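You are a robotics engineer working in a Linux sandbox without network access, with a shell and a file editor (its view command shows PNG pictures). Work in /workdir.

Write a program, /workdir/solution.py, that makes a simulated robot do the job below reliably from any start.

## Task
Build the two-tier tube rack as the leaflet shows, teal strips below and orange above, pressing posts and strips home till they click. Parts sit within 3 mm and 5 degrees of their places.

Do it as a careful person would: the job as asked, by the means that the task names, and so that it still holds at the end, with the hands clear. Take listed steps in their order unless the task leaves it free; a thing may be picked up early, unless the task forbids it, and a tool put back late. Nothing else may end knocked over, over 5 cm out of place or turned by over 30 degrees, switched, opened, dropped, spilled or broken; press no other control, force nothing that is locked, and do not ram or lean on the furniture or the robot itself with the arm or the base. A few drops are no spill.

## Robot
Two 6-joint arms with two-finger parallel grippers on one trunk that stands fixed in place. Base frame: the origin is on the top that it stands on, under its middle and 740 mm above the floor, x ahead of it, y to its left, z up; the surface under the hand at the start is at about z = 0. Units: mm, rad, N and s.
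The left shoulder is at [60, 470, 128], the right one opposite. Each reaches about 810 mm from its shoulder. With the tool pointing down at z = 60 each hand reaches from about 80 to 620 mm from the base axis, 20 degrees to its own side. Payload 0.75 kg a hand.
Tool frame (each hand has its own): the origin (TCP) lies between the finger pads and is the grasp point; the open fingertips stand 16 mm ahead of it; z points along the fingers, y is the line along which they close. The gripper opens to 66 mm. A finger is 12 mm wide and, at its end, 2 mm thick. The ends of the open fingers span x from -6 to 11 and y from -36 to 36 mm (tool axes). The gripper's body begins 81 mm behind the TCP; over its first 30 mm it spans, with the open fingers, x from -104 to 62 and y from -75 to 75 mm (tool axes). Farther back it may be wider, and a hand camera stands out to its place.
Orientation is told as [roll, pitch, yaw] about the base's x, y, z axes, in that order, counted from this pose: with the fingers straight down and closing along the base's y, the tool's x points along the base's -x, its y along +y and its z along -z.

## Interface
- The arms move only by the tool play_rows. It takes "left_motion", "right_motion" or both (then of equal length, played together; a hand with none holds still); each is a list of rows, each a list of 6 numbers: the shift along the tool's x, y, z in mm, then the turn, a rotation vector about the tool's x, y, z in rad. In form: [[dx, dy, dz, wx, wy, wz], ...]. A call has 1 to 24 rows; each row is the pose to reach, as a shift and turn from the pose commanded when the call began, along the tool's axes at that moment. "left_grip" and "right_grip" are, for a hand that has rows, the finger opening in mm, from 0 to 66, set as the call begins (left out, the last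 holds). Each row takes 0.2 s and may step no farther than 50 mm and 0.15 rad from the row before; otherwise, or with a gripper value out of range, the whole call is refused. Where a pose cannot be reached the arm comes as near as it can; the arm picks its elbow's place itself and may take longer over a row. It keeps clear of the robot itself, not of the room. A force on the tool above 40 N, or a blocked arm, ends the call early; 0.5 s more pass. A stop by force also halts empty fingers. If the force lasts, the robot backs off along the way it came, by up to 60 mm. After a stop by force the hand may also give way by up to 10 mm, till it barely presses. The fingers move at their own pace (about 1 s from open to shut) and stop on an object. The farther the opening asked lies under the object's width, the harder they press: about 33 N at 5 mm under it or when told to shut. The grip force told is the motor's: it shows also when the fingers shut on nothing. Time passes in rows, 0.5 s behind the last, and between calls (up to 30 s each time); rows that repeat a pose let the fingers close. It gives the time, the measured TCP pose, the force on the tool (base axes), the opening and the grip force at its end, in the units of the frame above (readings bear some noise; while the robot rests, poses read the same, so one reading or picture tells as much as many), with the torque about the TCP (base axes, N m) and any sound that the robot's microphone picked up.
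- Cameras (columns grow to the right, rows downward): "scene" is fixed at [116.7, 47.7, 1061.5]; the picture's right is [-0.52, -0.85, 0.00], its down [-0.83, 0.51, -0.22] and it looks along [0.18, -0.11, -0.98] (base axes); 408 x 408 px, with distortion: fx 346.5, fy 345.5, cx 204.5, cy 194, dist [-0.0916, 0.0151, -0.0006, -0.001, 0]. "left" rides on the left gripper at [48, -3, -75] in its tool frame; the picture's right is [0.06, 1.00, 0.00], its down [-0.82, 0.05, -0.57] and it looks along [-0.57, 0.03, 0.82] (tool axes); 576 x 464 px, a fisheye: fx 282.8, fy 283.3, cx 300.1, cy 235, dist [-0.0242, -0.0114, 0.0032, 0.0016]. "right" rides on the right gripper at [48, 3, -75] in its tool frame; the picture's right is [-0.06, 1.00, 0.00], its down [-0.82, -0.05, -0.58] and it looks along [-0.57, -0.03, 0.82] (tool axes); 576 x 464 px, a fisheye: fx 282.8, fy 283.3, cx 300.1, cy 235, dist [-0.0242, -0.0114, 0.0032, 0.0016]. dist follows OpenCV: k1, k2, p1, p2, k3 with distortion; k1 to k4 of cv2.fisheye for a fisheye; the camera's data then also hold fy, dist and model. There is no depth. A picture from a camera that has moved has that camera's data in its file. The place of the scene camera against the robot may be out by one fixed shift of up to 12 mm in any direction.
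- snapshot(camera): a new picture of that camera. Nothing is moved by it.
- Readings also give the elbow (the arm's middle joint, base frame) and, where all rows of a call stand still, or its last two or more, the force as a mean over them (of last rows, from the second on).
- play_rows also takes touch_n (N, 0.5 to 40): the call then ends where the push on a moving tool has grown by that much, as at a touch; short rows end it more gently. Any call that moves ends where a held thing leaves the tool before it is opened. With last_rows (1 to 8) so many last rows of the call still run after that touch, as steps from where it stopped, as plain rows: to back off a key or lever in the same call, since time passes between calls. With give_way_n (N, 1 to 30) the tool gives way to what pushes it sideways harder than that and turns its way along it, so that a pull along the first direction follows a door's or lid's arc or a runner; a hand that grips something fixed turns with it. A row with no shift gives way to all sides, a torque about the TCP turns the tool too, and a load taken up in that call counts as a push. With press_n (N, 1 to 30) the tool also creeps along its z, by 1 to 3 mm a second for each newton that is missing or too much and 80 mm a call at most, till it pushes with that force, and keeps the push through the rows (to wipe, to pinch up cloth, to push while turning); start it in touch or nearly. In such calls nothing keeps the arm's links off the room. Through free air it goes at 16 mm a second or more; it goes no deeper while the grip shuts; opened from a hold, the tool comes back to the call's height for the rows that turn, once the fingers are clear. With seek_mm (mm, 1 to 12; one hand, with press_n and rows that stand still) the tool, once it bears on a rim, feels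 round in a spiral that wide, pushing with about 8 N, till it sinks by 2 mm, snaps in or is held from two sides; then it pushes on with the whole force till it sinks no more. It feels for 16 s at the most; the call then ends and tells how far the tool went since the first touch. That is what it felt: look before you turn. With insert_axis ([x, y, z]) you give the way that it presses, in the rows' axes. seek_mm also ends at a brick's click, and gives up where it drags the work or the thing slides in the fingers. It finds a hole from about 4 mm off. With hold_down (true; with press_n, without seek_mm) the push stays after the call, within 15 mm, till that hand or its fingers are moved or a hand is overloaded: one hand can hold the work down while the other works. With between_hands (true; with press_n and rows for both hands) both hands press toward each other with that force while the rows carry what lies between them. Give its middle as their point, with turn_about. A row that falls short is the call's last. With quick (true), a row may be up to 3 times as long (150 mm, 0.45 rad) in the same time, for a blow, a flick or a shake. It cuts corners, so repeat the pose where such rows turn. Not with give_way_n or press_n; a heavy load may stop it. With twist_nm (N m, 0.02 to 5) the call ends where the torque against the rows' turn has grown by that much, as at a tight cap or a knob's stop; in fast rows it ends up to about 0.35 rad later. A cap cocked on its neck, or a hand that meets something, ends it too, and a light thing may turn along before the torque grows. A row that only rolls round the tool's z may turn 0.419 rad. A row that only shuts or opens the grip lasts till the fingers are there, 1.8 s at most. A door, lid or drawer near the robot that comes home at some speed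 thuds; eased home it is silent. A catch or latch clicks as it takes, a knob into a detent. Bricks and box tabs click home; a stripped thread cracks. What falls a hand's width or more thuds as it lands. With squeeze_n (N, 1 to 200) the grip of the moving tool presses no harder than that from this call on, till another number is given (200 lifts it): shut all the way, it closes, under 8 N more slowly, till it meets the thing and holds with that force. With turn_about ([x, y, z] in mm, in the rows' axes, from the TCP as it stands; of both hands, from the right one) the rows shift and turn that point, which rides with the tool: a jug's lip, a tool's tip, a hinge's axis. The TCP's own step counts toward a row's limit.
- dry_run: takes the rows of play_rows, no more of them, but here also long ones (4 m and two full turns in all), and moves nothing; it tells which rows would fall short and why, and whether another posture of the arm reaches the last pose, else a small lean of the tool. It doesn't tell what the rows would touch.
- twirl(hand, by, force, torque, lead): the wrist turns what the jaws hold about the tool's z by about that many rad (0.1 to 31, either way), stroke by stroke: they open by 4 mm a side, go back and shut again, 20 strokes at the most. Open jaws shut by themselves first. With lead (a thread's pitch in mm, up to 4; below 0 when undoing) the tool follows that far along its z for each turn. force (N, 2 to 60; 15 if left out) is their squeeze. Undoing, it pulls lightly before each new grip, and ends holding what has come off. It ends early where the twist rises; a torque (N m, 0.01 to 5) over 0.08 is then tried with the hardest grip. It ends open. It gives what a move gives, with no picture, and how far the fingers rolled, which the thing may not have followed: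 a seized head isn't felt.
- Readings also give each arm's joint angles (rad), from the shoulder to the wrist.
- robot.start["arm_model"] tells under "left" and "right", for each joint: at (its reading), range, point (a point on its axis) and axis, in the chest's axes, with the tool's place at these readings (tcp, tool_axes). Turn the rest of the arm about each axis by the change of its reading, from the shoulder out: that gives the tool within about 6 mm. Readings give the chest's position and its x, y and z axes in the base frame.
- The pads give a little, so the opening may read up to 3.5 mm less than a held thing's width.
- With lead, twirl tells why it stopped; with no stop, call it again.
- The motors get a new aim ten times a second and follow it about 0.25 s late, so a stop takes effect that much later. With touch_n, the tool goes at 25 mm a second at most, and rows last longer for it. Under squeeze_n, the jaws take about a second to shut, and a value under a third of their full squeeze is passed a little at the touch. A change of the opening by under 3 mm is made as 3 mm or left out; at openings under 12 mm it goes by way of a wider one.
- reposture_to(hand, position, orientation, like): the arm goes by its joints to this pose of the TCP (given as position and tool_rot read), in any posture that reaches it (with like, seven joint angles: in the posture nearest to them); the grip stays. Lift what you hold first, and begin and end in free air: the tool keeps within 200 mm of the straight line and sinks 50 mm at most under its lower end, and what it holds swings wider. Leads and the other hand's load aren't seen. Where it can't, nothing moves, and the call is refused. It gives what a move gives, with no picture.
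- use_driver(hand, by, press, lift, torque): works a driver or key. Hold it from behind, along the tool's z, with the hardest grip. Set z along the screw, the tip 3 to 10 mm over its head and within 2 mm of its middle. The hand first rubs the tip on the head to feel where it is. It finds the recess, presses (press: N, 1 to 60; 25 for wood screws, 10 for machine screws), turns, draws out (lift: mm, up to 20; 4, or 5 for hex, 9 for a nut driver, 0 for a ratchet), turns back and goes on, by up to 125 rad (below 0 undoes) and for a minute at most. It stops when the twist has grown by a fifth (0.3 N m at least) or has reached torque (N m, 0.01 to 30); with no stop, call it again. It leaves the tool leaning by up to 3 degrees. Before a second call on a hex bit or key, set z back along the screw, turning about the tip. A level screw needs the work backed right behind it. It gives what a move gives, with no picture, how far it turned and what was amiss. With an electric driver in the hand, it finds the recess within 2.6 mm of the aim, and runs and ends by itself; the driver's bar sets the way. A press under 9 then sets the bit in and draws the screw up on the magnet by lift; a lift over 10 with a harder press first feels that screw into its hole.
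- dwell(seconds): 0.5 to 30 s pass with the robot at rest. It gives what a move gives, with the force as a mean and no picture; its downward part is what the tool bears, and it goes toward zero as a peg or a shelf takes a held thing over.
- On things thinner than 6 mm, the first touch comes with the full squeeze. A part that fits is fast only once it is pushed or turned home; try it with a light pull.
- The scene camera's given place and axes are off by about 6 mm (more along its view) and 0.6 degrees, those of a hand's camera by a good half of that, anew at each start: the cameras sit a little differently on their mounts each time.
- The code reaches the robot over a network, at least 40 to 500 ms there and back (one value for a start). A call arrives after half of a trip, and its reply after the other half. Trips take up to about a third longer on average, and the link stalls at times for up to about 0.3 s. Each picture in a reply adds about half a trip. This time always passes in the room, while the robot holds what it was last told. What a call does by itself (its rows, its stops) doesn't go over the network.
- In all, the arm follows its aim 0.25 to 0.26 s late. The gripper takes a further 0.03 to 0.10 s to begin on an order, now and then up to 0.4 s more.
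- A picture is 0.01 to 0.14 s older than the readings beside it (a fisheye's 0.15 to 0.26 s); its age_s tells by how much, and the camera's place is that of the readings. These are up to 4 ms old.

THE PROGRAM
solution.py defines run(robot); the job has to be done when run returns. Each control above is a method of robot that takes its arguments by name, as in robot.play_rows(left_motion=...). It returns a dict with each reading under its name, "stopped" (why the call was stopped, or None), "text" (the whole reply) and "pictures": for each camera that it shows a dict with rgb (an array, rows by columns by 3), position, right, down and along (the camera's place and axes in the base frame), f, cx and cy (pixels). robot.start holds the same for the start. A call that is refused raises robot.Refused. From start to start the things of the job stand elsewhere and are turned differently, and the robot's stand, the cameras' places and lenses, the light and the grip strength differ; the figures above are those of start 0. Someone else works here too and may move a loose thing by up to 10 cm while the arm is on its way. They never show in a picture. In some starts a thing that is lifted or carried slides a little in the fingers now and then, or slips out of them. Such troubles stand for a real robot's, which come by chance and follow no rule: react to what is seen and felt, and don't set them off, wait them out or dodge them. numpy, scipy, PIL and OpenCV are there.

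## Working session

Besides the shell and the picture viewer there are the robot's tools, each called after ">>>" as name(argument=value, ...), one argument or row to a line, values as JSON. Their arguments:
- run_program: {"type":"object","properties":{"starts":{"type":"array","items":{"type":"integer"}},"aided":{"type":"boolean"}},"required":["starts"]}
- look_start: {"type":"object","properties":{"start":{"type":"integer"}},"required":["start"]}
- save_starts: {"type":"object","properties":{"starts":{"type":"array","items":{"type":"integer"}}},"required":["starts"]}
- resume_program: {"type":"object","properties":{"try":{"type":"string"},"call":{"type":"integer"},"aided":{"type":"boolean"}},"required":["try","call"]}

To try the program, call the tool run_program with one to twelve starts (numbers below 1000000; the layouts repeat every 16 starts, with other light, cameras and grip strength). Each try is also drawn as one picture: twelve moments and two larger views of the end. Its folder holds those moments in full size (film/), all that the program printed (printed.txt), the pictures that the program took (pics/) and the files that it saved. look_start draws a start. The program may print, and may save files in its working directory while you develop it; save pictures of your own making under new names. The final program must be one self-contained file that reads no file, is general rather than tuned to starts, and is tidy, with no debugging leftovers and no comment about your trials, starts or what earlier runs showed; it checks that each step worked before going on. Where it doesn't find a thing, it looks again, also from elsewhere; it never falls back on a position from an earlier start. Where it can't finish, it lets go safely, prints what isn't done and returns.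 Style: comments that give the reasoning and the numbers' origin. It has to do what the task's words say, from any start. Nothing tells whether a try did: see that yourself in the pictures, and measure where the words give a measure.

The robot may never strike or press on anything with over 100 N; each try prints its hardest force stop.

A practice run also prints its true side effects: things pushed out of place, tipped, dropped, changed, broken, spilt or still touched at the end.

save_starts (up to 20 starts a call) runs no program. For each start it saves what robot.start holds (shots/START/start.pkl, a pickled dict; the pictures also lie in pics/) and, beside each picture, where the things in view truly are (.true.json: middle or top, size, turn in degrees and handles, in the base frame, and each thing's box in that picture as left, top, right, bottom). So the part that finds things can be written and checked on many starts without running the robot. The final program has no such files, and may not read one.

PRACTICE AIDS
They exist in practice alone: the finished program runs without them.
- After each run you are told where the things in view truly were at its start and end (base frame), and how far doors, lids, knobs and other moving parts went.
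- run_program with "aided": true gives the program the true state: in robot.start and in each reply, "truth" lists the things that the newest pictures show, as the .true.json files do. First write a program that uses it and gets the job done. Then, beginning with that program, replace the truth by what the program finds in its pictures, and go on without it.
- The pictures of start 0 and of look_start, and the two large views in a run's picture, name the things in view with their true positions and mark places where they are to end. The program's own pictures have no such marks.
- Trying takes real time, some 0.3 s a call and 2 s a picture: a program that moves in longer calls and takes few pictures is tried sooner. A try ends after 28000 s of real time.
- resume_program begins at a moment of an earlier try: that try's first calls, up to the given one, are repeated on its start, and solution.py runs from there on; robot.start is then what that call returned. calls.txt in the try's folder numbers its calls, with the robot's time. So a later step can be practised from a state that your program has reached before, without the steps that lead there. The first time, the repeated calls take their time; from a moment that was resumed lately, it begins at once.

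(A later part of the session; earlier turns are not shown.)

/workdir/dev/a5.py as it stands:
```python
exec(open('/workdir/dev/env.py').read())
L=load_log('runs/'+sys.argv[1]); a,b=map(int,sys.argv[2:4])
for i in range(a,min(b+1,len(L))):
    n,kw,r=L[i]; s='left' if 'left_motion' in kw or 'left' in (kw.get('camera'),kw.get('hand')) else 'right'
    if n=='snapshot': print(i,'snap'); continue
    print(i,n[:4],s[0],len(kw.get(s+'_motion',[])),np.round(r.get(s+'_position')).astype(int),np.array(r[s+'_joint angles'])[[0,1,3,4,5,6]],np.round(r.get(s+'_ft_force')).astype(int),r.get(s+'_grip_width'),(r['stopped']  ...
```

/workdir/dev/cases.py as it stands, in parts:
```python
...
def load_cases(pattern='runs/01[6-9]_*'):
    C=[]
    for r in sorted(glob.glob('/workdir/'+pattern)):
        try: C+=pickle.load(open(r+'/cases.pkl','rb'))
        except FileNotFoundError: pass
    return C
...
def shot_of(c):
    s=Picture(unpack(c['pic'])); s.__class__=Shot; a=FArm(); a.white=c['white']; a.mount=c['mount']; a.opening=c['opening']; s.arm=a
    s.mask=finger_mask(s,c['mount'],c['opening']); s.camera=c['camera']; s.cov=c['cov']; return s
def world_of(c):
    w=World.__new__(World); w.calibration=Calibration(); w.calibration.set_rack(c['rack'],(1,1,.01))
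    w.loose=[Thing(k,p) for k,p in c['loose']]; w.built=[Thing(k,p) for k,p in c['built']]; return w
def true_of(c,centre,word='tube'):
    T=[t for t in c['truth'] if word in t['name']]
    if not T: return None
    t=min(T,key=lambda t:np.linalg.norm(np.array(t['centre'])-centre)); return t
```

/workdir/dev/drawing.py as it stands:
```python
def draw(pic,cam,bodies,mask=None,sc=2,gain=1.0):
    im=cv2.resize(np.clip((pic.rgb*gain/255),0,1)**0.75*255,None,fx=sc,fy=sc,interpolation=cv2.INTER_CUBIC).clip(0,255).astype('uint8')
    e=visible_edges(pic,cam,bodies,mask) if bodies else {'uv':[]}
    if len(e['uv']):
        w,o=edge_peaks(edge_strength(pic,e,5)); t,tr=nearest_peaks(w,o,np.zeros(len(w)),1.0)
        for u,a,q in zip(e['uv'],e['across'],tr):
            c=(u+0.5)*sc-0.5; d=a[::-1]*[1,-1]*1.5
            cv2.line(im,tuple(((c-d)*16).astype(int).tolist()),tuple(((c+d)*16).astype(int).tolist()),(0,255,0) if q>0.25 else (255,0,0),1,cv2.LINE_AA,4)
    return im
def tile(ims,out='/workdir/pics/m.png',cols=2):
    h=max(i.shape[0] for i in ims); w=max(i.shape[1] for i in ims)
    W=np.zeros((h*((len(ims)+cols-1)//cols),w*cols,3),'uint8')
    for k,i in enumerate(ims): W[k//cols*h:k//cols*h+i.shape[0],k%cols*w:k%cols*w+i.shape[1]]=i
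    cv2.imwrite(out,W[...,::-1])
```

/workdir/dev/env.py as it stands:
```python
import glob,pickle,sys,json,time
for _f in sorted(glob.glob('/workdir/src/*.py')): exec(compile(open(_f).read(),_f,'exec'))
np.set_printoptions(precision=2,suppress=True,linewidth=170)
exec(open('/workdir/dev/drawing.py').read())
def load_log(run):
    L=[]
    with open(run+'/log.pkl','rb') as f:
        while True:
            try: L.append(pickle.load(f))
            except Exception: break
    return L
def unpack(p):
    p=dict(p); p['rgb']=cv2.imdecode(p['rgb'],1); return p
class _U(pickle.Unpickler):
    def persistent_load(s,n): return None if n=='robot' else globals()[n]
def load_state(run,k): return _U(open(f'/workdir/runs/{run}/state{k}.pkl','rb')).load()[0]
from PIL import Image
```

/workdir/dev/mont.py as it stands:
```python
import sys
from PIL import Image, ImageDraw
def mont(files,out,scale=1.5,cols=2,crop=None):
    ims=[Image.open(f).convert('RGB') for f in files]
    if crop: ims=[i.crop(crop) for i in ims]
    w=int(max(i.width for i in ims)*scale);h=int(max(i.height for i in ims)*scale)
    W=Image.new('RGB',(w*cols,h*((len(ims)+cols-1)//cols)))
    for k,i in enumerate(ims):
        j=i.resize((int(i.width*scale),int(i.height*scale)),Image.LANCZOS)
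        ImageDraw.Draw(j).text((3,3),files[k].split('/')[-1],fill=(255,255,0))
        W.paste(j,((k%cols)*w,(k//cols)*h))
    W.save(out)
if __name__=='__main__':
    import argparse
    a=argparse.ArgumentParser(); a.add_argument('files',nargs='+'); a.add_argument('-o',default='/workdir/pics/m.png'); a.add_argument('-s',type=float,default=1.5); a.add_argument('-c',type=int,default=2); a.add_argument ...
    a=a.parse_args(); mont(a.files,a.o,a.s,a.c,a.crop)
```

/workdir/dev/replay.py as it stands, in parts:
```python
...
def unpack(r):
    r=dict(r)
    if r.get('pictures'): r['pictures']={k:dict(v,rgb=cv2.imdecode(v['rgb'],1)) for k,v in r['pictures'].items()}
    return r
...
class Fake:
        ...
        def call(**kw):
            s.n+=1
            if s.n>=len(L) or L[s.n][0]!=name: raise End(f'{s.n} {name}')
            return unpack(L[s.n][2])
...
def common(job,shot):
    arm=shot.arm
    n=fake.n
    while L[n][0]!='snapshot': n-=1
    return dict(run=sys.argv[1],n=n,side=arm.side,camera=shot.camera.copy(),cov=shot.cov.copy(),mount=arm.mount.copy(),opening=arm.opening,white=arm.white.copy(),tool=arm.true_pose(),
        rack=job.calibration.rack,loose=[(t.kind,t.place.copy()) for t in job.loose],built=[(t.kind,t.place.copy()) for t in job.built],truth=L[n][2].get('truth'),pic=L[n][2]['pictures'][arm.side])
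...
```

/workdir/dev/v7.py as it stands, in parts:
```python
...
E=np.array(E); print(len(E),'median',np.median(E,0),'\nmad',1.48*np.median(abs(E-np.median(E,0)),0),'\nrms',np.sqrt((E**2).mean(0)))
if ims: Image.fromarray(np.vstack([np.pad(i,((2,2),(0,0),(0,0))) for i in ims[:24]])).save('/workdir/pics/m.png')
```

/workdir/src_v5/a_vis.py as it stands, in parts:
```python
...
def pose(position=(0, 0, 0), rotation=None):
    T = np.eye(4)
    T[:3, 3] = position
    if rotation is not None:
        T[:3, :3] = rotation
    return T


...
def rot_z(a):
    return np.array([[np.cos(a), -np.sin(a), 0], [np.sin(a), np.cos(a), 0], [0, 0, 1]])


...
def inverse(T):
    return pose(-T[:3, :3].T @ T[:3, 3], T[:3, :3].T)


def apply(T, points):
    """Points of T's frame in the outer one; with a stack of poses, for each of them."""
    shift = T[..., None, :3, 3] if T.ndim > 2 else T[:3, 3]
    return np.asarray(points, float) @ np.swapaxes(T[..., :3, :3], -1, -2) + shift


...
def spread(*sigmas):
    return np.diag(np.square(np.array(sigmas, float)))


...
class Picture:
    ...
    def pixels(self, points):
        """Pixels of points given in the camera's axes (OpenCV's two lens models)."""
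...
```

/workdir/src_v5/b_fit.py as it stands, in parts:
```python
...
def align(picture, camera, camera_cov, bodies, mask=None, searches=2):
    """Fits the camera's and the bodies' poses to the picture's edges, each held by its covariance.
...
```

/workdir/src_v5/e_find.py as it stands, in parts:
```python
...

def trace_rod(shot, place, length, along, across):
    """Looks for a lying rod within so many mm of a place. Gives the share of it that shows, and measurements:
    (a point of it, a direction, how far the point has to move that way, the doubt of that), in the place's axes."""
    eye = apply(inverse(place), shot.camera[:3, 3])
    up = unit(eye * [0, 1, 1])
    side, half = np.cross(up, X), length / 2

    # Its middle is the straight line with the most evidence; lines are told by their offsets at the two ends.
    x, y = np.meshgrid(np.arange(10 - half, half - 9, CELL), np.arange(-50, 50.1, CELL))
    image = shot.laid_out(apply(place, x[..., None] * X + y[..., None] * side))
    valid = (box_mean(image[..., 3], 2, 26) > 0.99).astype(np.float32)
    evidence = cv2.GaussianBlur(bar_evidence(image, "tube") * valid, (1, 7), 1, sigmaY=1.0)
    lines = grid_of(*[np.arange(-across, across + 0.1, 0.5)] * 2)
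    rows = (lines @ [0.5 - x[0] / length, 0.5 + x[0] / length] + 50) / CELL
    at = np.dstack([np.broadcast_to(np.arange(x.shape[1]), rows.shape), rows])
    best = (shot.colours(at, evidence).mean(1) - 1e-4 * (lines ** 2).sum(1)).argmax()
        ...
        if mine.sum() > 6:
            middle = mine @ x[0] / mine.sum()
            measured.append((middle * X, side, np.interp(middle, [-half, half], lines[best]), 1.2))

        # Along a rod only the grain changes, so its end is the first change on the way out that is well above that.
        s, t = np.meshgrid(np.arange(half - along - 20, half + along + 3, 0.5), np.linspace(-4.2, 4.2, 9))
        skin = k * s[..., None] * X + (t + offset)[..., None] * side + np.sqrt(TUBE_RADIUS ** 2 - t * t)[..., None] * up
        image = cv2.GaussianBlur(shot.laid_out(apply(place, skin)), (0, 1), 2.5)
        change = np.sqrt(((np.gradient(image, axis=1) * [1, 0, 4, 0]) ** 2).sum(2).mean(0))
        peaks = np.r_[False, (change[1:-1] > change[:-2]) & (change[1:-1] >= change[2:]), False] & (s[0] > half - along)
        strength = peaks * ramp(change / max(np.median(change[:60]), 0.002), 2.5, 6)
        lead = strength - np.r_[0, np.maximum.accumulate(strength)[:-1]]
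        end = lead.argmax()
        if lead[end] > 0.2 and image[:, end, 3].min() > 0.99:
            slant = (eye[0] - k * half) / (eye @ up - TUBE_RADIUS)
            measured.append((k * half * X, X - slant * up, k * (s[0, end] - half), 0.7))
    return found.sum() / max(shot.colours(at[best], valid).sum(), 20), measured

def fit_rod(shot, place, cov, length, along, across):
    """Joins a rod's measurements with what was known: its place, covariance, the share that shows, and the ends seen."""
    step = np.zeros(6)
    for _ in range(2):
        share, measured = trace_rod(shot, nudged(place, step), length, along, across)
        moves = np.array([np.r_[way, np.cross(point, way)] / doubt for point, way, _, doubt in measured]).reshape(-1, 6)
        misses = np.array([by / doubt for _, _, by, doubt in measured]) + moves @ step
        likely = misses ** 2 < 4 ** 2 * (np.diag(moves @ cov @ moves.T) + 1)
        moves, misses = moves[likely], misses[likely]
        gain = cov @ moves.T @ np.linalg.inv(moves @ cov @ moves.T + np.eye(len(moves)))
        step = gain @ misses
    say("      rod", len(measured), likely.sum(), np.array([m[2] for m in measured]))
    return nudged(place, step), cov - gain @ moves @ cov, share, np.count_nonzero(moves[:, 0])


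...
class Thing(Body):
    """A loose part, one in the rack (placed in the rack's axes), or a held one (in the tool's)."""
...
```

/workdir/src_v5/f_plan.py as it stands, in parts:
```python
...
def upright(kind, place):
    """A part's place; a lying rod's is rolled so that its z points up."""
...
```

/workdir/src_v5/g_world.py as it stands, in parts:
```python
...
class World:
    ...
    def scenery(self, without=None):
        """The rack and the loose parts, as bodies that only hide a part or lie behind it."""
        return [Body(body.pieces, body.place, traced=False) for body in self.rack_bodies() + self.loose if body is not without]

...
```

```bash
cd /workdir; awk '$1>=1860 && $1<=2215' runs/022_start68/debug.txt | grep -v "sink\|load \|rack \|outline\|candidate.* -0\.[0-9]* \[" | cut -c1-150 | head -64; echo;  awk '$1>=130 && $1<=150' runs/022_start59/debug.txt | grep -v "sink\|load \|rack " | cut -c1-200 | head -20; python3 dev/a5.py 022_start59 135 141
```

```text
1862       edges 113 0.68
1862     refit 0.66 [ 0.9 -0.5 -0.2] [432.  303.7   0.7] [ 0.3 -0.3]
1865     at grasp [-1.3 -0.6 -0.3] [ 0.5 -1.2  2.3] 32.9
1866     closed 19.2 26.8 [-1.8 -0.2 -1.7]
1868   #STOP stopped in row 6 (left hand): the held thing left the tool; the commanded pose is now the measured one ['stops so far: 1, the hardest at 
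1868 SETBACK stopped in row 6 (left hand): the held thing left the tool; the commanded pose is now the measured one
1885   candidate rail 0.47 1.11 [479. 226.   0.]
1885 rail [0.] left [478.8 225.5   0. ] cost 0.0 seat [105.   0. 118.] grasp [ 0.  0. -1.] [ 3.3  0.  19. ]
1889     rests 90 [4388 4126 4993 5300 4861 4967] [478.8 225.5   0. ]
1893     tipped [ 0.3 26.7 26.1] [ 0.  24.8 26.1] [11.5 -5.9 -1.7]
1898     rests 90 [6330 6061 7179 7478 6540 6805] [471.8 227.9   0. ]
1901     tipped [ 1.6 26.8 25.6] [ 0.  24.8 26.1] [12.  -5.9 -2.2]
1906     rests 90 [6885 6692 7566 7784 7386 7449] [463.2 233.5   0. ]
1915     tipped [ 0.7 26.7 23.8] [ 0.  24.8 26.1] [12.9 -6.9 -2.7]
1920     rests 90 [6744 6447 7239 7736 7123 7320] [456.  237.5   0. ]
1925     tipped [ 2.1 27.7 28.9] [ 0.  24.8 26.1] [12.5 -6.6 -1.9]
1928       edges 151 0.04
1928     refit -0.26 [-0.1 -0.6 -5.6] [438.6 245.3  -5.6] [-1.3  0.1]
1928 SETBACK a rail is no longer where it was
1933   candidate rail 0.4 0.97 [454. 242.   0.]
1933 rail [0.] left [453.7 242.2   0. ] cost 0.0 seat [105.   0. 118.] grasp [ 0.  0. -1.] [ 3.3  0.  19. ]
1938     rests 90 [6599 6468 7108 7449 6940 6936] [452.4 239.5   0. ]
1942     tipped [ 2.1 25.7 27.5] [ 0.  24.8 26.1] [12.4 -5.8 -1.4]
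1947     rests 90 [6480 5975 7219 7412 6592 6951] [448.5 241.2   0. ]
1952     tipped [ 1.7 25.3 23.6] [ 0.  24.8 26.1] [12.2 -5.  -3. ]
1957     rests 90 [8386 7925 8852 9352 8577 8902] [442.  244.6   0. ]
1964     tipped [ 1.4 24.6 29.2] [ 0.  24.8 26.1] [11.6 -5.8 -1.4]
1969     rests 90 [7009 6527 7847 8067 7069 7464] [437.1 246.4   0. ]
1973     tipped [-1.4 22.8 26.8] [ 0.  24.8 26.1] [12.3 -5.6 -2.2]
1976       edges 149 0.02
1976     refit -0.26 [-0.1  0.4  0.9] [419.5 255.    0.9] [-0.3 -0. ]
1976 SETBACK a rail is no longer where it was
1981   candidate rail 0.45 1.08 [433. 247.   0.]
1981 rail [0.] left [433.1 247.1   0. ] cost 0.0 seat [105.   0. 118.] grasp [ 0.  0. -1.] [ 3.3  0.  19. ]
1985     rests 90 [6617 6575 7707 7868 7551 7490] [434.9 248.5   0. ]
1989     tipped [-1.  25.4 27.6] [ 0.  24.8 26.1] [12.  -5.3 -1.7]
1994     rests 90 [5985 5617 6850 6995 6085 6396] [431.8 249.5   0. ]
2000     tipped [-0.3 23.2 27.1] [ 0.  24.8 26.1] [12.1 -5.5 -2.2]
2005     rests 90 [5903 5607 6663 6722 6062 6360] [428.3 251.8   0. ]
2008     tipped [-0.6 24.4 25.8] [ 0.  24.8 26.1] [12.  -5.6 -2. ]
2013     rests 90 [5817 5484 6704 6851 5986 6254] [423.8 254.6   0. ]
2017     tipped [-1.1 22.6 26.7] [ 0.  24.8 26.1] [11.6 -5.3 -3.3]
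2020       edges 154 0.05
2020     refit -0.3 [ 0.8 -2.8 -2.7] [407.  259.6  -2.7] [-3.3 -0.2]
2020 SETBACK a rail is no longer where it was
2025   candidate rail 0.46 1.07 [421. 256.   0.]
2025 rail [0.] left [421.3 255.6   0. ] cost 0.0 seat [105.   0. 118.] grasp [ 0.  0. -1.] [ 3.3  0.  19. ]
2029     rests 90 [7905 7611 8395 8786 8227 8363] [421.3 255.6   0. ]
2034     tipped [ 0.5 24.6 26. ] [ 0.  24.8 26.1] [11.8 -5.3 -2.8]
2039     rests 90 [7020 6514 7756 8117 7125 7489] [415.9 256.3   0. ]
2043     tipped [-0.8 23.3 26.3] [ 0.  24.8 26.1] [11.5 -5.6 -1.6]
2048     rests 90 [5301 5011 6136 6312 5429 5647] [410.1 260.9   0. ]
2053     tipped [ 0.1 24.3 27.6] [ 0.  24.8 26.1] [11.3 -4.6 -2.8]
2058     rests 90 [4611 4253 5317 5458 4696 5022] [407.4 260.3   0. ]
2062     tipped [ 0.6 23.7 26.4] [ 0.  24.8 26.1] [10.  -4.9 -2.3]
2065       edges 149 0.3
2065     refit -0.27 [10.  -5.2 -2.6] [400.  263.3  -2.6] [-3.9  1.4]
2065 SETBACK a rail is no longer where it was
2082   candidate rail 0.61 0.66 [401. 263.   0.]
2082 rail [2.5] left [401.2 263.3   0. ] cost 2.5 seat [105.   0. 118.] grasp [-0.2  0.  -1. ] [20.   0.  19.1]
2086     rests 90 [3703 3564 4234 4407 4054 4060] [403.5 263.3   0. ]
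2090     tipped [ 0.4 23.1 27.2] [ 0.  24.8 26.1] [11.5 -4.2 -2. ]
2095     rests 90 [3851 3439 4278 4639 3837 4237] [398.6 265.2   0. ]
2099     tipped [ 0.  22.9 28.3] [ 0.  24.8 26.1] [10.2 -4.8 -2. ]

130     pockets [(56, 0)]
130 tube [4.  3.8 3.6 3.9 3.4 3.1 4.2] right [ 199.2 -306.9    5.9] cost 3.1 seat [  0.  -28.   23.6] grasp [-0.2  0.  -1. ] [ 5.3  0.  10.9]
133       rod 4 4 [0.  1.5 0.  0.5]
133       rod 4 4 [0.  1.5 0.  0. ]
133     refit 0.98 [ -1.    7.4 -10.5] [ 198.2 -299.5   -4.5] [ 1.8 -0. ]
135       rod 4 4 [-2.  -1.5 -2.   0. ]
135     refit 0.98 [ 4.3 -1.   3.2] [ 202.5 -300.5   -1.3] [-0.5  0. ]
137       rod 3 3 [0. 0. 1.]
137     refit 0.98 [-0.2 -2.1  0.3] [ 202.4 -302.6   -1.1] [ 2.4 -0. ]
139   #STOP stopped in row 4 (right hand): the force on the tool passed its limit at 40 N (the readings are from after the stop); the commanded pose is now the measured one ['stops so far: 1, the hard
139 SETBACK stopped in row 4 (right hand): the force on the tool passed its limit at 40 N (the readings are from after the stop); the commanded pose is now the measured one
140 tube [4.  3.8 3.6 3.9 3.4 7.9 4.2] left [384.9 265.5  25.4] cost 3.4 seat [ 0.  28.  23.6] grasp [ 0.  0. -1.] [-16.7   0.   10.8]
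143       rod 4 4 [ 0. -0.  0.  0.]
143       rod 4 4 [ 0. -0.  0.  0.]
143     refit 0.99 [-0.3  0.1 -2.2] [384.6 265.6  23.3] [-0.2  0. ]
145       rod 4 4 [ 0. -0.  0.  0.]
145     refit 0.99 [-0.  -0.6 -0.3] [384.5 265.   22.9] [ 0.2 -0. ]
148       rod 3 3 [ 0. -0.  0.]
148     refit 0.99 [0.1 0.2 0.2] [384.6 265.3  23.1] [-0.2  0. ]
135 snap
136 play r 5 [ 196 -288   37] [ 0.95 -0.1   2.39 -0.03  0.99 -0.41] [ 4  6 -2] 66.0  []
137 snap
138 play r 4 [ 198 -292   28] [ 0.92 -0.11  2.44 -0.01  0.92 -0.47] [ 3  5 -2] 24.1  []
139 play r 4 [ 197 -293   16] [ 0.92 -0.07  2.45 -0.01  0.88 -0.46] [0 0 2] 24.1 in row 4 (right hand): the force on the tool passed its limit  []
140 play r 4 [ 197 -290   63] [ 0.92 -0.19  2.38  0.01  1.06 -0.48] [ 0  0 -4] 24.1  []
141 play r 11 [ 211 -430  330] [ 0.15 -0.61  1.77  0.09  1.97 -0.01] [-1  0 -3] 24.1  []
```

```bash
cd /workdir; grep -n -A12 " tube .* right \[ 20[0-9]\.[0-9] -30" runs/022_start59/debug.txt | grep -v "sink\|load \|rack " | cut -c1-160 | tail -14; python3 dev/mont.py runs/022_start59/pics/*13[3-9]_right.png -s 1.3 -c 3; ls runs/022_start59/pics | sed -n '95,125p' | tr '\n' ' '
```

```text
693:594 tube [7.7] right [ 202.4 -302.6   -1.1] cost 7.7 seat [  0.  -28.  135.6] grasp [ 0.2  0.  -1. ] [-19.    0.   13.4]
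694-597       rod 4 4 [0.  0.5 0.  0. ]
695-597       rod 4 4 [ 0.  -0.   0.  -0.5]
696-597     refit 0.97 [-2.6 -6.9  7.6] [ 199.8 -309.5    6.6] [ 0. -0.]
697-599       rod 4 4 [-0.3  0.5 -1.7  0.5]
698-599     refit 0.97 [2.3 1.3 0.4] [ 202.1 -308.2    6.9] [ 0.2 -0. ]
699-601       rod 3 3 [ 0. -0.  0.]
700-601     refit 0.98 [-0.   0.  -0.1] [ 202.1 -308.1    6.9] [0.2 0. ]
701-603     at grasp [0.2 0.3 0.3] [0.9 0.4 2.9] 24.4
702-604     closed 11.2 33.0 [ 0.1 -0.2 -0.6]
187_left.json 187_left.png 200_left.json 200_left.png 202_left.json 202_left.png 204_left.json 204_left.png 206_left.json 206_left.png 213_left.json 213_left.png 215_left.json 215_left.png 229_left.json 229_left.png 232_right.json 232_right.png 236_right.json 236_right.png 245_right.json 245_right.png 247_right.json 247_right.png 249_right.json 249_right.png 254_right.json 254_right.png 269_left.json 269_left.png 271_left.json Traceback (most recent call last):
  File "/workdir/dev/mont.py", line 16, in <module>
    a=a.parse_args(); mont(a.files,a.o,a.s,a.c,a.crop)
                      ~~~~^^^^^^^^^^^^^^^^^^^^^^^^^^^^
  File "/workdir/dev/mont.py", line 4, in mont
    ims=[Image.open(f).convert('RGB') for f in files]
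         ~~~~~~~~~~^^^
    fp = builtins.open(filename, "rb")
FileNotFoundError: [Errno 2] No such file or directory: 'runs/022_start59/pics/*13[3-9]_right.png'
```

```bash
cd /workdir; cat dev/cases.py; cat dev/replay.py | head -50; cat > dev/pic.py <<'E'
# pic.py RUN call... : montage of the logged snapshots
import pickle,sys,cv2,numpy as np,argparse
a=argparse.ArgumentParser(); a.add_argument('run'); a.add_argument('calls',type=int,nargs='+'); a.add_argument('-s',type=float,default=1.0); a.add_argument('-c',type=int,default=3); a=a.parse_args()
f=open(f'/workdir/runs/{a.run}/log.pkl','rb'); ims=[]
for i in range(max(a.calls)+1):
    n,kw,r=pickle.load(f)
    if i in a.calls:
        for k,v in (r.get('pictures') or {}).items():
            if n=='snapshot':
                im=cv2.resize(cv2.imdecode(v['rgb'],1)[...,::-1],None,fx=a.s,fy=a.s,interpolation=cv2.INTER_CUBIC); cv2.putText(im,str(i),(5,20),0,0.7,(0,255,255),2); ims.append(im)
while len(ims)%a.c: ims.append(0*ims[0])
cv2.imwrite('/workdir/pics/m.png',np.vstack([np.hstack(ims[i:i+a.c]) for i in range(0,len(ims),a.c)]))
E
python3 dev/pic.py 022_start59 133 135 137
```

```text
exec(open('/workdir/dev/env.py').read())
cv2.setNumThreads(1)
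def load_cases(pattern='runs/01[6-9]_*'):
    C=[]
    for r in sorted(glob.glob('/workdir/'+pattern)):
        try: C+=pickle.load(open(r+'/cases.pkl','rb'))
        except FileNotFoundError: pass
    return C
class FArm: pass
def shot_of(c):
    s=Picture(unpack(c['pic'])); s.__class__=Shot; a=FArm(); a.white=c['white']; a.mount=c['mount']; a.opening=c['opening']; s.arm=a
    s.mask=finger_mask(s,c['mount'],c['opening']); s.camera=c['camera']; s.cov=c['cov']; return s
def world_of(c):
    w=World.__new__(World); w.calibration=Calibration(); w.calibration.set_rack(c['rack'],(1,1,.01))
    w.loose=[Thing(k,p) for k,p in c['loose']]; w.built=[Thing(k,p) for k,p in c['built']]; return w
def true_of(c,centre,word='tube'):
    T=[t for t in c['truth'] if word in t['name']]
    if not T: return None
    t=min(T,key=lambda t:np.linalg.norm(np.array(t['centre'])-centre)); return t
# python3 dev/replay.py RUN : replays a run with its own solution.py and saves the vision cases
import sys,os,pickle,copy,tempfile,numpy as np,cv2
run_dir=os.path.abspath('/workdir/runs/'+sys.argv[1])
L=[]
with open(run_dir+'/log.pkl','rb') as f:
    while True:
        try: L.append(pickle.load(f))
        except Exception: break
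def unpack(r):
    r=dict(r)
    if r.get('pictures'): r['pictures']={k:dict(v,rgb=cv2.imdecode(v['rgb'],1)) for k,v in r['pictures'].items()}
    return r
class Refused(Exception): pass
class End(BaseException): pass
class Fake:
    Refused=Refused
    def __init__(s): s.start=unpack(L[0][2]); s.n=0
    def __getattr__(s,name):
        def call(**kw):
            s.n+=1
            if s.n>=len(L) or L[s.n][0]!=name: raise End(f'{s.n} {name}')
            return unpack(L[s.n][2])
        return call
src=open(run_dir+'/solution.py').read().split('# ---- development only')[0]
G={'__name__':'sol'}; exec(compile(src,'sol','exec'),G)
G['say']=lambda *a:None
fake=Fake(); cases=[]
def common(job,shot):
    arm=shot.arm
    n=fake.n
    while L[n][0]!='snapshot': n-=1
    return dict(run=sys.argv[1],n=n,side=arm.side,camera=shot.camera.copy(),cov=shot.cov.copy(),mount=arm.mount.copy(),opening=arm.opening,white=arm.white.copy(),tool=arm.true_pose(),
        rack=job.calibration.rack,loose=[(t.kind,t.place.copy()) for t in job.loose],built=[(t.kind,t.place.copy()) for t in job.built],truth=L[n][2].get('truth'),pic=L[n][2]['pictures'][arm.side])
J=G['Job']
_r,_s=J.refit,J.sight_load
def refit(job,thing,shot,*a,**k):
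    c=common(job,shot); c.update(what='refit',kind=thing.kind,place=thing.place.copy(),index=job.loose.index(thing),args=a,ok=False); cases.append(c)
    x=_r(job,thing,shot,*a,**k); c.update(ok=True,after=thing.place.copy()); return x
def sight_load(job,arm,shot):
    c=common(job,shot); c.update(what='load',kind=arm.load.kind,place=arm.load.place.copy(),lcov=arm.load.cov.copy(),lid=id(arm.load)); cases.append(c); keep.append(arm.load)
    x=_s(job,arm,shot); c.update(after=arm.load.place.copy()); return x
keep=[]
_k=J.sight_rack
def sight_rack(job,shot,others=(),least=50):
    x=_k(job,shot,others,least)
    if job.built or others:
        c=common(job,shot); c.update(what='rack',kind=others[0].kind if others else None,ok=x,loaded=shot.arm.load and shot.arm.load.kind,least=least,place=others[0].place.copy() if others else None); cases.append(c)
    return x
J.sight_rack=sight_rack
J.refit,J.sight_load=refit,sight_load
```

View /workdir/pics/m.png

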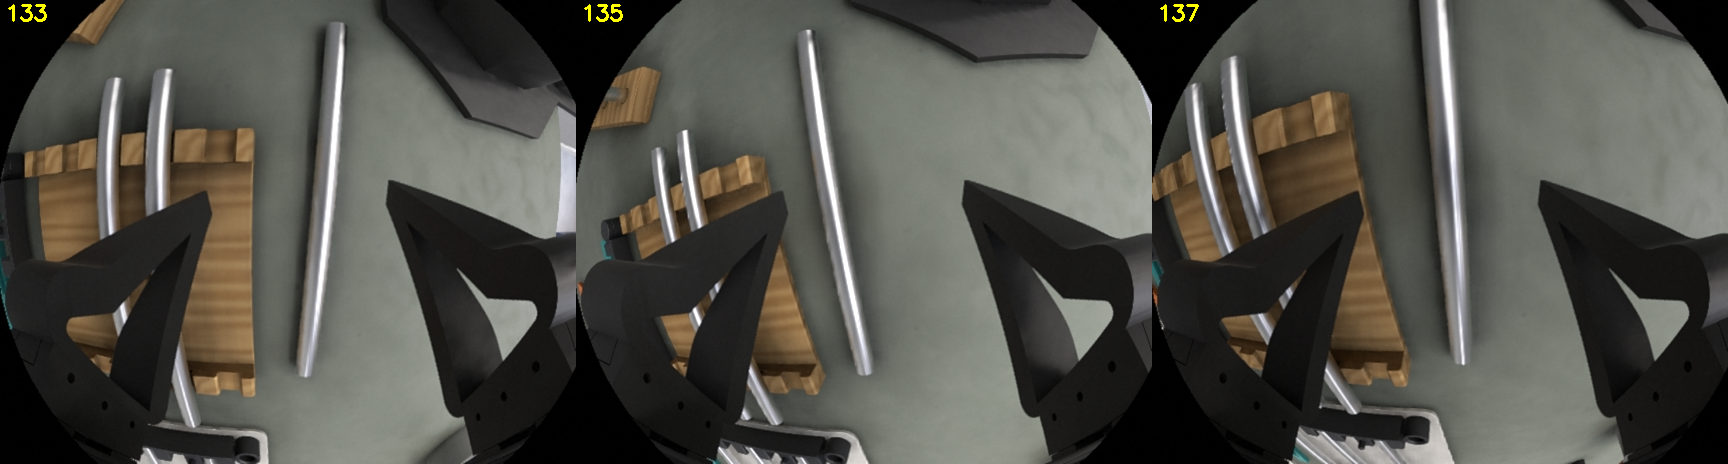

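```bash
cd /workdir; for s in 48 50 54 55 56 59 60 67; do echo $s; done | xargs -P2 -I{} sh -c 'python3 dev/replay.py 022_start{} 2>&1 | tail -1'; cat dev/env.py | head -20
```

```text
022_start48 184 751 752
022_start50 200 825 826
022_start55 164 661 662
022_start54 388 1772 1773
022_start56 182 743 744
022_start59 175 679 680
022_start60 207 863 864
022_start67 182 748 749
import glob,pickle,sys,json,time
for _f in sorted(glob.glob('/workdir/src/*.py')): exec(compile(open(_f).read(),_f,'exec'))
np.set_printoptions(precision=2,suppress=True,linewidth=170)
exec(open('/workdir/dev/drawing.py').read())
def load_log(run):
    L=[]
    with open(run+'/log.pkl','rb') as f:
        while True:
            try: L.append(pickle.load(f))
            except Exception: break
    return L
def unpack(p):
    p=dict(p); p['rgb']=cv2.imdecode(p['rgb'],1); return p
class _U(pickle.Unpickler):
    def persistent_load(s,n): return None if n=='robot' else globals()[n]
def load_state(run,k): return _U(open(f'/workdir/runs/{run}/state{k}.pkl','rb')).load()[0]
from PIL import Image
```

```bash
cd /workdir; cat > dev/t1.py <<'E'
exec(open('/workdir/dev/cases.py').read())
say=lambda *a:None
C=[c for c in load_cases('runs/022_start59') if c['what']=='refit' and c['n'] in (133,135,137)]
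ims=[]
for c in C:
    s=shot_of(c); t=true_of(c,c['place'][:3,3]); print(t['centre'],c['after'][:3,3],c['camera'][:3,3])
    im=cv2.resize(s.rgb.astype('uint8'),None,fx=6,fy=6,interpolation=cv2.INTER_CUBIC)
    a=np.linspace(0,2*np.pi,30); row=[]
    for k in (1,-1):
        uv=s.pixels(apply(inverse(s.camera)@c['after'],np.c_[0*a+k*110,6*np.cos(a),6*np.sin(a)]))
        for u in (uv+0.5)*6: cv2.circle(im,tuple(u.astype(int).tolist()),1,(255,0,0),-1)
        row.append(cv2.getRectSubPix(im,(300,360),tuple(((uv.mean(0)+0.5)*6).tolist())))
    ims+=row
Image.fromarray(np.hstack(ims)).save('pics/m.png')
E
python3 dev/t1.py
```

```text
[203.0, -305.0, 6.0] [ 198.19 -299.53   -4.54] [ 232.37 -325.64  156.35]
[203.0, -305.0, 6.0] [ 202.53 -300.54   -1.34] [ 156.27 -308.67  157.98]
[203.0, -305.0, 6.0] [ 202.37 -302.65   -1.06] [ 194.68 -329.1   119.7 ]
```

View /workdir/pics/m.png

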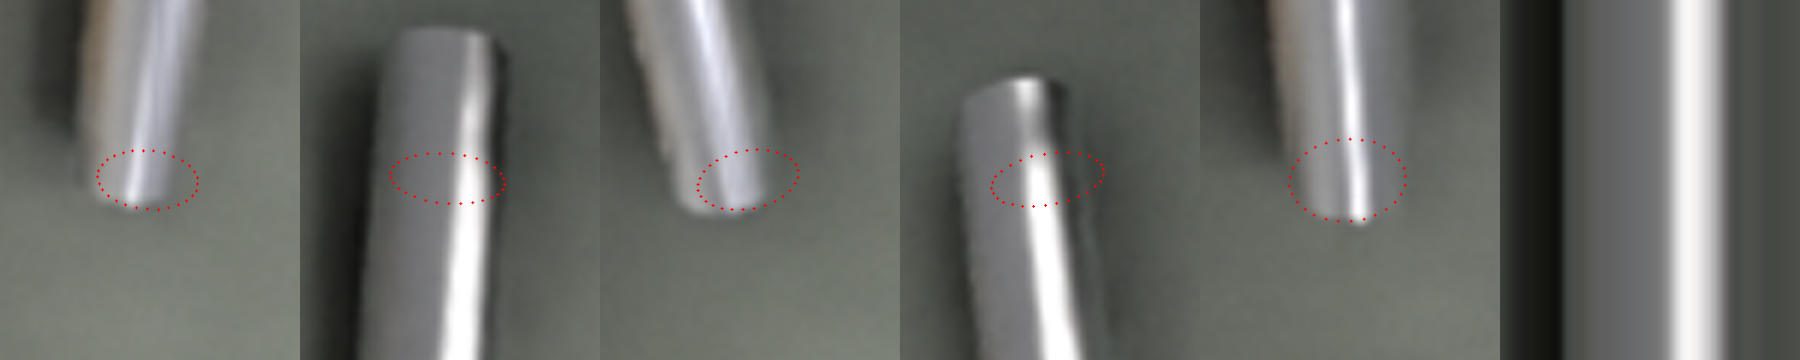

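```bash
cd /workdir; cat > dev/t2.py <<'E'
exec(open('/workdir/dev/cases.py').read())
say=lambda *a:None
import inspect
src=open('/workdir/src/e_find.py').read()
body=src[src.index('def trace_rod'):src.index('def fit_rod')]
old="change = np.sqrt(((np.gradient(image, axis=1) * [1, 0, 4, 0]) ** 2).sum(2).mean(0))"
assert old in body
g="np.linalg.norm(np.gradient(image, axis=1) * [1, 0, 4, 0], axis=2)"
V={'rms':body,'mean':body.replace(old,f"change = {g}.mean(0)"),'median':body.replace(old,f"change = np.median({g},0)"),
 'p65':body.replace(old,f"change = np.percentile({g},65,axis=0)"),
 'rms_lead':body.replace("2.5, 6)","2.5, 10)"),
 'mean_lead':body.replace(old,f"change = {g}.mean(0)").replace("2.5, 6)","2.5, 9)"),
 'sqrt':body.replace(old,f"change = np.sqrt({g}).mean(0)**2"),
 'sqrt9':body.replace(old,f"change = np.sqrt({g}).mean(0)**2").replace("2.5, 6)","2.5, 9)"),
 }
C=[c for c in load_cases('runs/0[12][26-9]_*') if c['what']=='refit' and c['kind']=='tube' and c['ok'] and c['args']==(True,) and c['truth']]
R={k:[] for k in V}; names=[]
for c in C:
    t=true_of(c,c['after'][:3,3])
    if t is None or np.linalg.norm(np.array(t['centre'])-c['after'][:3,3])>22: continue
    s=shot_of(c); names.append((c['run'][-11:],c['n']))
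    place=upright('tube',c['place'])
    if np.linalg.norm(c['place'][:3,3]-c['after'][:3,3])>25: place=upright('tube',c['after'])
    for k,b in V.items():
        exec(b,globals())
        p,cov,share,ends=fit_rod(s,place,spread(8, 8, 10, 0, 0.08, 0.04),220,25,10)
        R[k].append((p[2,3]-t['centre'][2],(p[:3,3]-t['centre'])@p[:3,0],ends))
print(len(names))
for k,r in R.items():
    r=np.array(r); two=r[:,2]==2; z=r[two,0]
    print(k,'two ends',two.sum(),'z med %.1f mad %.2f'%(np.median(z),np.median(abs(z-np.median(z)))),'>5:',(abs(z)>5).sum(),'>7:',(abs(z)>7).sum(),[(names[i],round(r[i,0])) for i in np.flatnonzero(two&(abs(r[:,0])>7))][:6])
E
python3 dev/t2.py
```

```text
Traceback (most recent call last):
  File "/workdir/dev/t2.py", line 16, in <module>
    C=[c for c in load_cases('runs/0[12][26-9]_*') if c['what']=='refit' and c['kind']=='tube' and c['ok'] and c['args']==(True,) and c['truth']]
                                                                                                               ^^^^^^^^^^^^^^^^^^
ValueError: The truth value of an array with more than one element is ambiguous. Use a.any() or a.all()
```

```bash
cd /workdir; sed -i "s/c\['args'\]==(True,)/len(c['args']) and c['args'][0] is True/; s#runs/0\[12\]\[26-9\]_\*#runs/0[12][289]_*#" dev/t2.py; python3 dev/t2.py
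```

```text
293
rms two ends 289 z med 0.8 mad 0.62 >5: 2 >7: 1 [(('022_start59', 133), -11)]
mean two ends 290 z med 0.8 mad 0.61 >5: 2 >7: 1 [(('022_start59', 133), -11)]
median two ends 290 z med 0.8 mad 0.70 >5: 1 >7: 0 []
p65 two ends 290 z med 0.8 mad 0.65 >5: 2 >7: 1 [(('022_start59', 133), -11)]
rms_lead two ends 283 z med 0.8 mad 0.64 >5: 2 >7: 1 [(('019_start53', 611), 15)]
mean_lead two ends 288 z med 0.8 mad 0.61 >5: 1 >7: 0 []
sqrt two ends 290 z med 0.8 mad 0.61 >5: 1 >7: 0 []
sqrt9 two ends 290 z med 0.8 mad 0.61 >5: 1 >7: 0 []
```

```bash
cd /workdir; awk '$1>=2099 && $1<=2260' runs/022_start68/debug.txt | grep -v "sink\|load \|rack \|outline\|candidate.* -0\.[0-9]* \[" | cut -c1-120 | grep -v "tipped\|edges" | head -44; python3 dev/pic.py 022_start68 1887 1889 1896 1898 2084 2086 -s 1.1
```

```text
2104     rests 90 [1900 1473 2370 2580 1927 2248] [395.9 266.8   0. ]
2114     rests 90 [3529 3179 4211 4453 3953 4195] [392.  268.6   0. ]
2121     refit 0.03 [ 7.6 -2.4 -5.6] [381.8 273.7  -5.6] [-2.9  0.9]
2121 SETBACK a rail is no longer where it was
2126   candidate rail 0.34 0.94 [385. 275.   0.]
2126 rail [16.5] left [385.  275.3   0. ] cost 16.5 seat [105.   0. 118.] grasp [ 0.  0. -1.] [ 3.3  0.  19. ]
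2126   relay False 16.5 left [366.9  86.  118. ]
2131     rests 90 [5576 5363 6215 6499 6077 6126] [385.  272.1   0. ]
2139     rests 0 [5937 6030 5674 5575 5455 5615] [377.9 273.8   0. ]
2141     refit 0.76 [0.7 0.4 1.5] [378.6 274.2   1.5] [-0.1 -1.2]
2143     refit 0.69 [ 0.6  0.6 -0.6] [379.2 274.8   1. ] [ 0.1 -1.1]
2145     at grasp [ 0.3 -0.8  3.2] [ 3.  -1.5 13. ] 33.7
2145 SETBACK the fingers did not get down beside the part
2150   candidate rail 0.77 0.58 [378. 274.   0.]
2150 rail [16.5] left [378.  274.1   0.5] cost 16.5 seat [105.   0. 118.] grasp [ 0.2 -0.  -1. ] [-6.   0.  19.1]
2150   relay False 16.5 left [366.9  86.  118. ]
2154     rests 0 [5577 5511 5324 5358 5438 5409] [381.3 280.5   0.5]
2156     refit 0.79 [-1.6 -6.4  0.5] [379.7 274.1   1. ] [-0.1  1.7]
2158     refit 0.76 [-0.1  0.4 -0. ] [379.6 274.5   1. ] [-0.3  1.6]
2161     at grasp [ 0.5 -1.7  3.7] [-0.9 -0.1 12.6] 33.3
2161 SETBACK the fingers did not get down beside the part
2166   candidate rail 0.74 0.58 [378. 274.   1.]
2166 rail [16.5] left [377.8 273.9   0.5] cost 16.5 seat [105.   0. 118.] grasp [-0.2  0.  -1. ] [ 6.   0.  19.1]
2166   relay False 16.5 left [366.9  86.  118. ]
2170     rests 0 [3893 3988 3849 3775 3870 3769] [381.1 280.3   0.6]
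2172     refit 0.74 [-2.  -5.8  1. ] [379.1 274.5   1.5] [-0.1 -0.4]
2174     refit 0.74 [-0.4 -0.6 -1. ] [378.7 273.9   0.5] [ 0.  -0.2]
2177     at grasp [ 0.4 -0.8  3.2] [ 2.4 -2.2 13.5] 33.7
2177 SETBACK the fingers did not get down beside the part
2182   candidate rail 0.77 0.61 [378. 274.   1.]
2182 rail [17.] left [377.7 274.    0.7] cost 17.0 seat [105.   0. 118.] grasp [-0.3  0.  -0.9] [ 8.6  0.  18.6]
2182   relay False 17.0 left [366.9  86.  118. ]
2186     rests 0 [4685 4695 4610 4545 4642 4580] [383.4 284.8   0.7]
2188     refit 0.68 [-0.5  4.3 -0.7] [382.9 289.1   0. ] [-1.5 -0.2]
2190     refit 0.71 [-1.   0.4  0.4] [381.9 289.5   0.4] [-1.8 -0.3]
2192     at grasp [-0.2 -0.9  3.5] [-1.1 -2.  13. ] 33.7
2192 SETBACK the fingers did not get down beside the part
2197   candidate rail 0.73 0.61 [378. 274.   1.]
2197 rail [17.9] left [377.8 274.2   0.7] cost 17.9 seat [105.   0. 118.] grasp [ 0.3  0.  -0.9] [-2.4  0.  20.9]
2197   relay False 17.9 left [366.9  86.  118. ]
2201     rests 0 [5991 5836 5548 5375 5484 5534] [381.3 275.1   0.7]
2203     refit 0.66 [-2.3 -0.8  2.3] [379.  274.4   3. ] [0.5 0.2]
2205     refit 0.64 [ 0.1 -0.5 -1.7] [379.1 273.8   1.2] [ 0.2 -0.1]
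2209     at grasp [ 0.6 -0.5  2.5] [-2.2 -1.9 15.3] 33.3
```

View /workdir/pics/m.png

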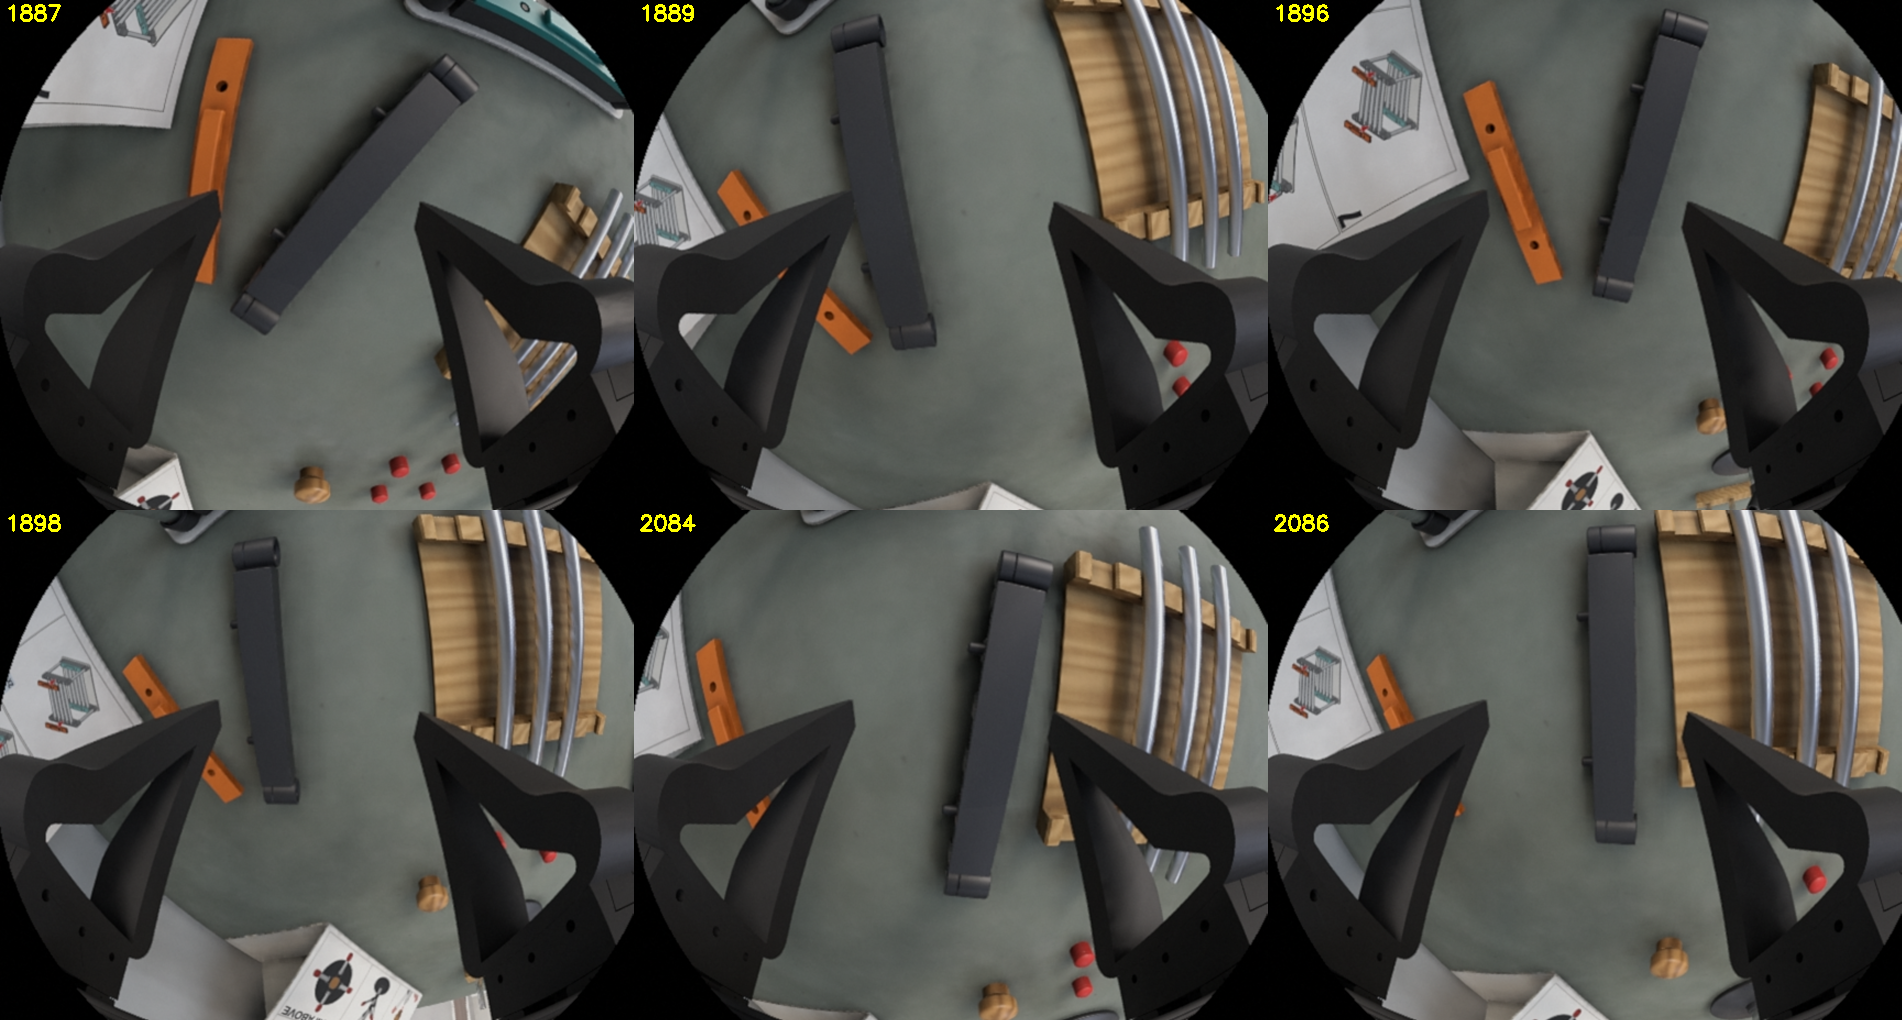

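```bash
cd /workdir; for f in runs/01[89]_*/debug.txt runs/022_*/debug.txt; do awk -v f=${f:5:11} '/ cost /{if(c>8)print f,n,k,c,r,o; for(i=1;i<=NF;i++)if($i=="cost")c=$(i+1); k=$2;n=$1;o="ok";r=""} /  relay/{r=$3" "$4} /SETBACK/{o=substr($0,index($0,"SETBACK")+8,40)}' $f; done | awk '!(/start60/ && $2>790) && !(/start73/ && $2>1500) && !(/start68/ && $2>2160)' | head -50
cat > dev/t3.py <<'E'
exec(open('/workdir/dev/cases.py').read())
say=lambda *a:None
for c in load_cases('runs/0[12][29]_*'):
    if c['kind']!='rail' or not c['ok' if 'ok' in c else 'kind'] or c['what']=='load': continue
    s=shot_of(c); w=world_of(c); out=[]
    for turn in (0,np.pi):
        if c['what']=='refit':
            t=Thing('rail',c['after']@pose(rotation=rot_z(turn)),spread(3,3,3,0.02,0.03,0.02))
            align(s,s.camera,np.zeros((6,6)),[t]+w.scenery(w.loose[c['index']]),s.mask,3)
        else:
            t=Thing('rail',c['place']@pose(rotation=rot_z(turn)),spread(2,2,5,0.02,0.05,0.02))
            align(s,s.camera,np.zeros((6,6)),[t]+w.scenery(),s.mask,3)
        out.append((t.support,t.evidence))
    k='rack' if c['what']=='rack' else 'far' if len(c['args']) else 'near'
    print(k,c['run'][-11:],c['n'],'%.2f %.2f'%(out[0][0],out[1][0]),'%.2f'%(out[1][1]/out[0][1]))
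E
python3 dev/t3.py > /tmp/t3.txt; for k in far near rack; do grep -c ^$k /tmp/t3.txt; grep ^$k /tmp/t3.txt | sort -k6 -n | tail -5; done
```

```text
018_start0/ 198 tube 13.2 False 13.2 ok
018_start0/ 526 rail 9.5 True 7.0 stopped in row 4 (right hand): the held 
018_start0/ 541 rail 18.0 False 18.0 a rail is no longer where it was
018_start0/ 549 rail 18.0 False 18.0 ok
018_start0/ 773 orange 27.8 True 12.4 ok
018_start11 954 tube 17.0 False 17.0 ok
018_start33 1433 orange inf True 3.2 a orange strip is no longer where it was
018_start33 1498 orange inf True 29.1 a orange strip is no longer where it was
018_start6/ 227 teal 27.2 False 27.2 stopped in row 13 (right hand): the forc
018_start6/ 232 teal 27.4 False 27.4 stopped in row 15 (right hand): the forc
018_start6/ 236 teal 27.4 False 27.4 stopped in row 13 (right hand): the forc
018_start6/ 240 teal 28.0 False 28.0 stopped in row 14 (right hand): the forc
018_start6/ 245 teal 28.0 False 28.0 stopped in row 14 (right hand): the forc
018_start6/ 250 teal 28.9 False 28.9 stopped in row 12 (right hand): the forc
018_start6/ 254 teal 30.2 False 30.2 stopped in row 19 (right hand): the forc
018_start6/ 258 teal 30.3 False 30.3 stopped in row 17 (right hand): the forc
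018_start6/ 262 teal 30.4 False 30.4 stopped in row 14 (right hand): the forc
018_start7/ 811 tube 10.4 False 10.4 ok
019_start54 221 teal 27.2 True 8.0 ok
019_start54 300 post 24.2 False 24.2 a post is no longer where it was
019_start54 309 post 25.4 False 25.4 a post is no longer where it was
019_start54 318 post 26.8 False 26.8 a post is no longer where it was
019_start54 335 post 21.0 False 21.0 a post is no longer where it was
019_start54 346 post 28.8 False 28.8 a post is no longer where it was
019_start54 355 post 32.0 False 32.0 a post is no longer where it was
019_start54 364 post 25.7 False 25.7 the fingers did not get down beside the 
019_start54 380 post 20.2 False 20.2 the fingers did not get down beside the 
019_start54 396 post 27.2 False 27.2 a post is no longer where it was
019_start54 405 post 29.0 False 29.0 a post is no longer where it was
019_start54 414 post 27.8 False 27.8 a post is no longer where it was
022_start48 451 rail 10.1 True 7.0 ok
022_start48 681 orange 27.9 True 10.4 ok
022_start54 228 teal 27.2 True 8.0 ok
022_start55 571 tube 8.8  ok
022_start60 768 orange 28.2 False 28.2 stopped in row 3 (right hand): the force
022_start60 778 orange 29.1 False 29.1 stopped in row 3 (right hand): the force
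022_start60 789 orange 30.0 False 30.0 stopped in row 2 (right hand): the force
022_start68 1645 post 33.2 False 33.2 stopped in row 2 (right hand): the force
022_start68 1654 post 36.2 False 36.2 ok
022_start68 1746 post 14.4 False 14.4 ok
022_start68 2126 rail 16.5 False 16.5 the fingers did not get down beside the 
022_start68 2150 rail 16.5 False 16.5 the fingers did not get down beside the 
022_start73 1476 post 13.9 False 13.9 the fingers did not get down beside the 
022_start73 1490 post 17.8 False 17.8 the fingers did not get down beside the 
39
far 019_start62 591 0.54 0.49 0.95
far 019_start52 547 0.45 0.45 0.96
far 022_start59 451 0.64 0.59 1.02
far 022_start48 439 0.58 0.59 1.05
far 022_start54 647 0.49 0.57 1.28
39
near 019_start58 495 0.74 0.51 0.84
near 019_start52 617 0.78 0.55 0.88
near 019_start57 445 0.55 0.49 0.89
near 022_start48 459 0.59 0.57 0.96
near 022_start54 649 0.37 0.53 1.34
34
rack 022_start67 503 0.76 0.62 0.84
rack 019_start62 668 0.92 0.72 0.86
rack 022_start50 610 0.71 0.62 0.91
rack 019_start52 654 0.88 0.71 0.94
rack 022_start54 682 0.65 0.84 1.23
```

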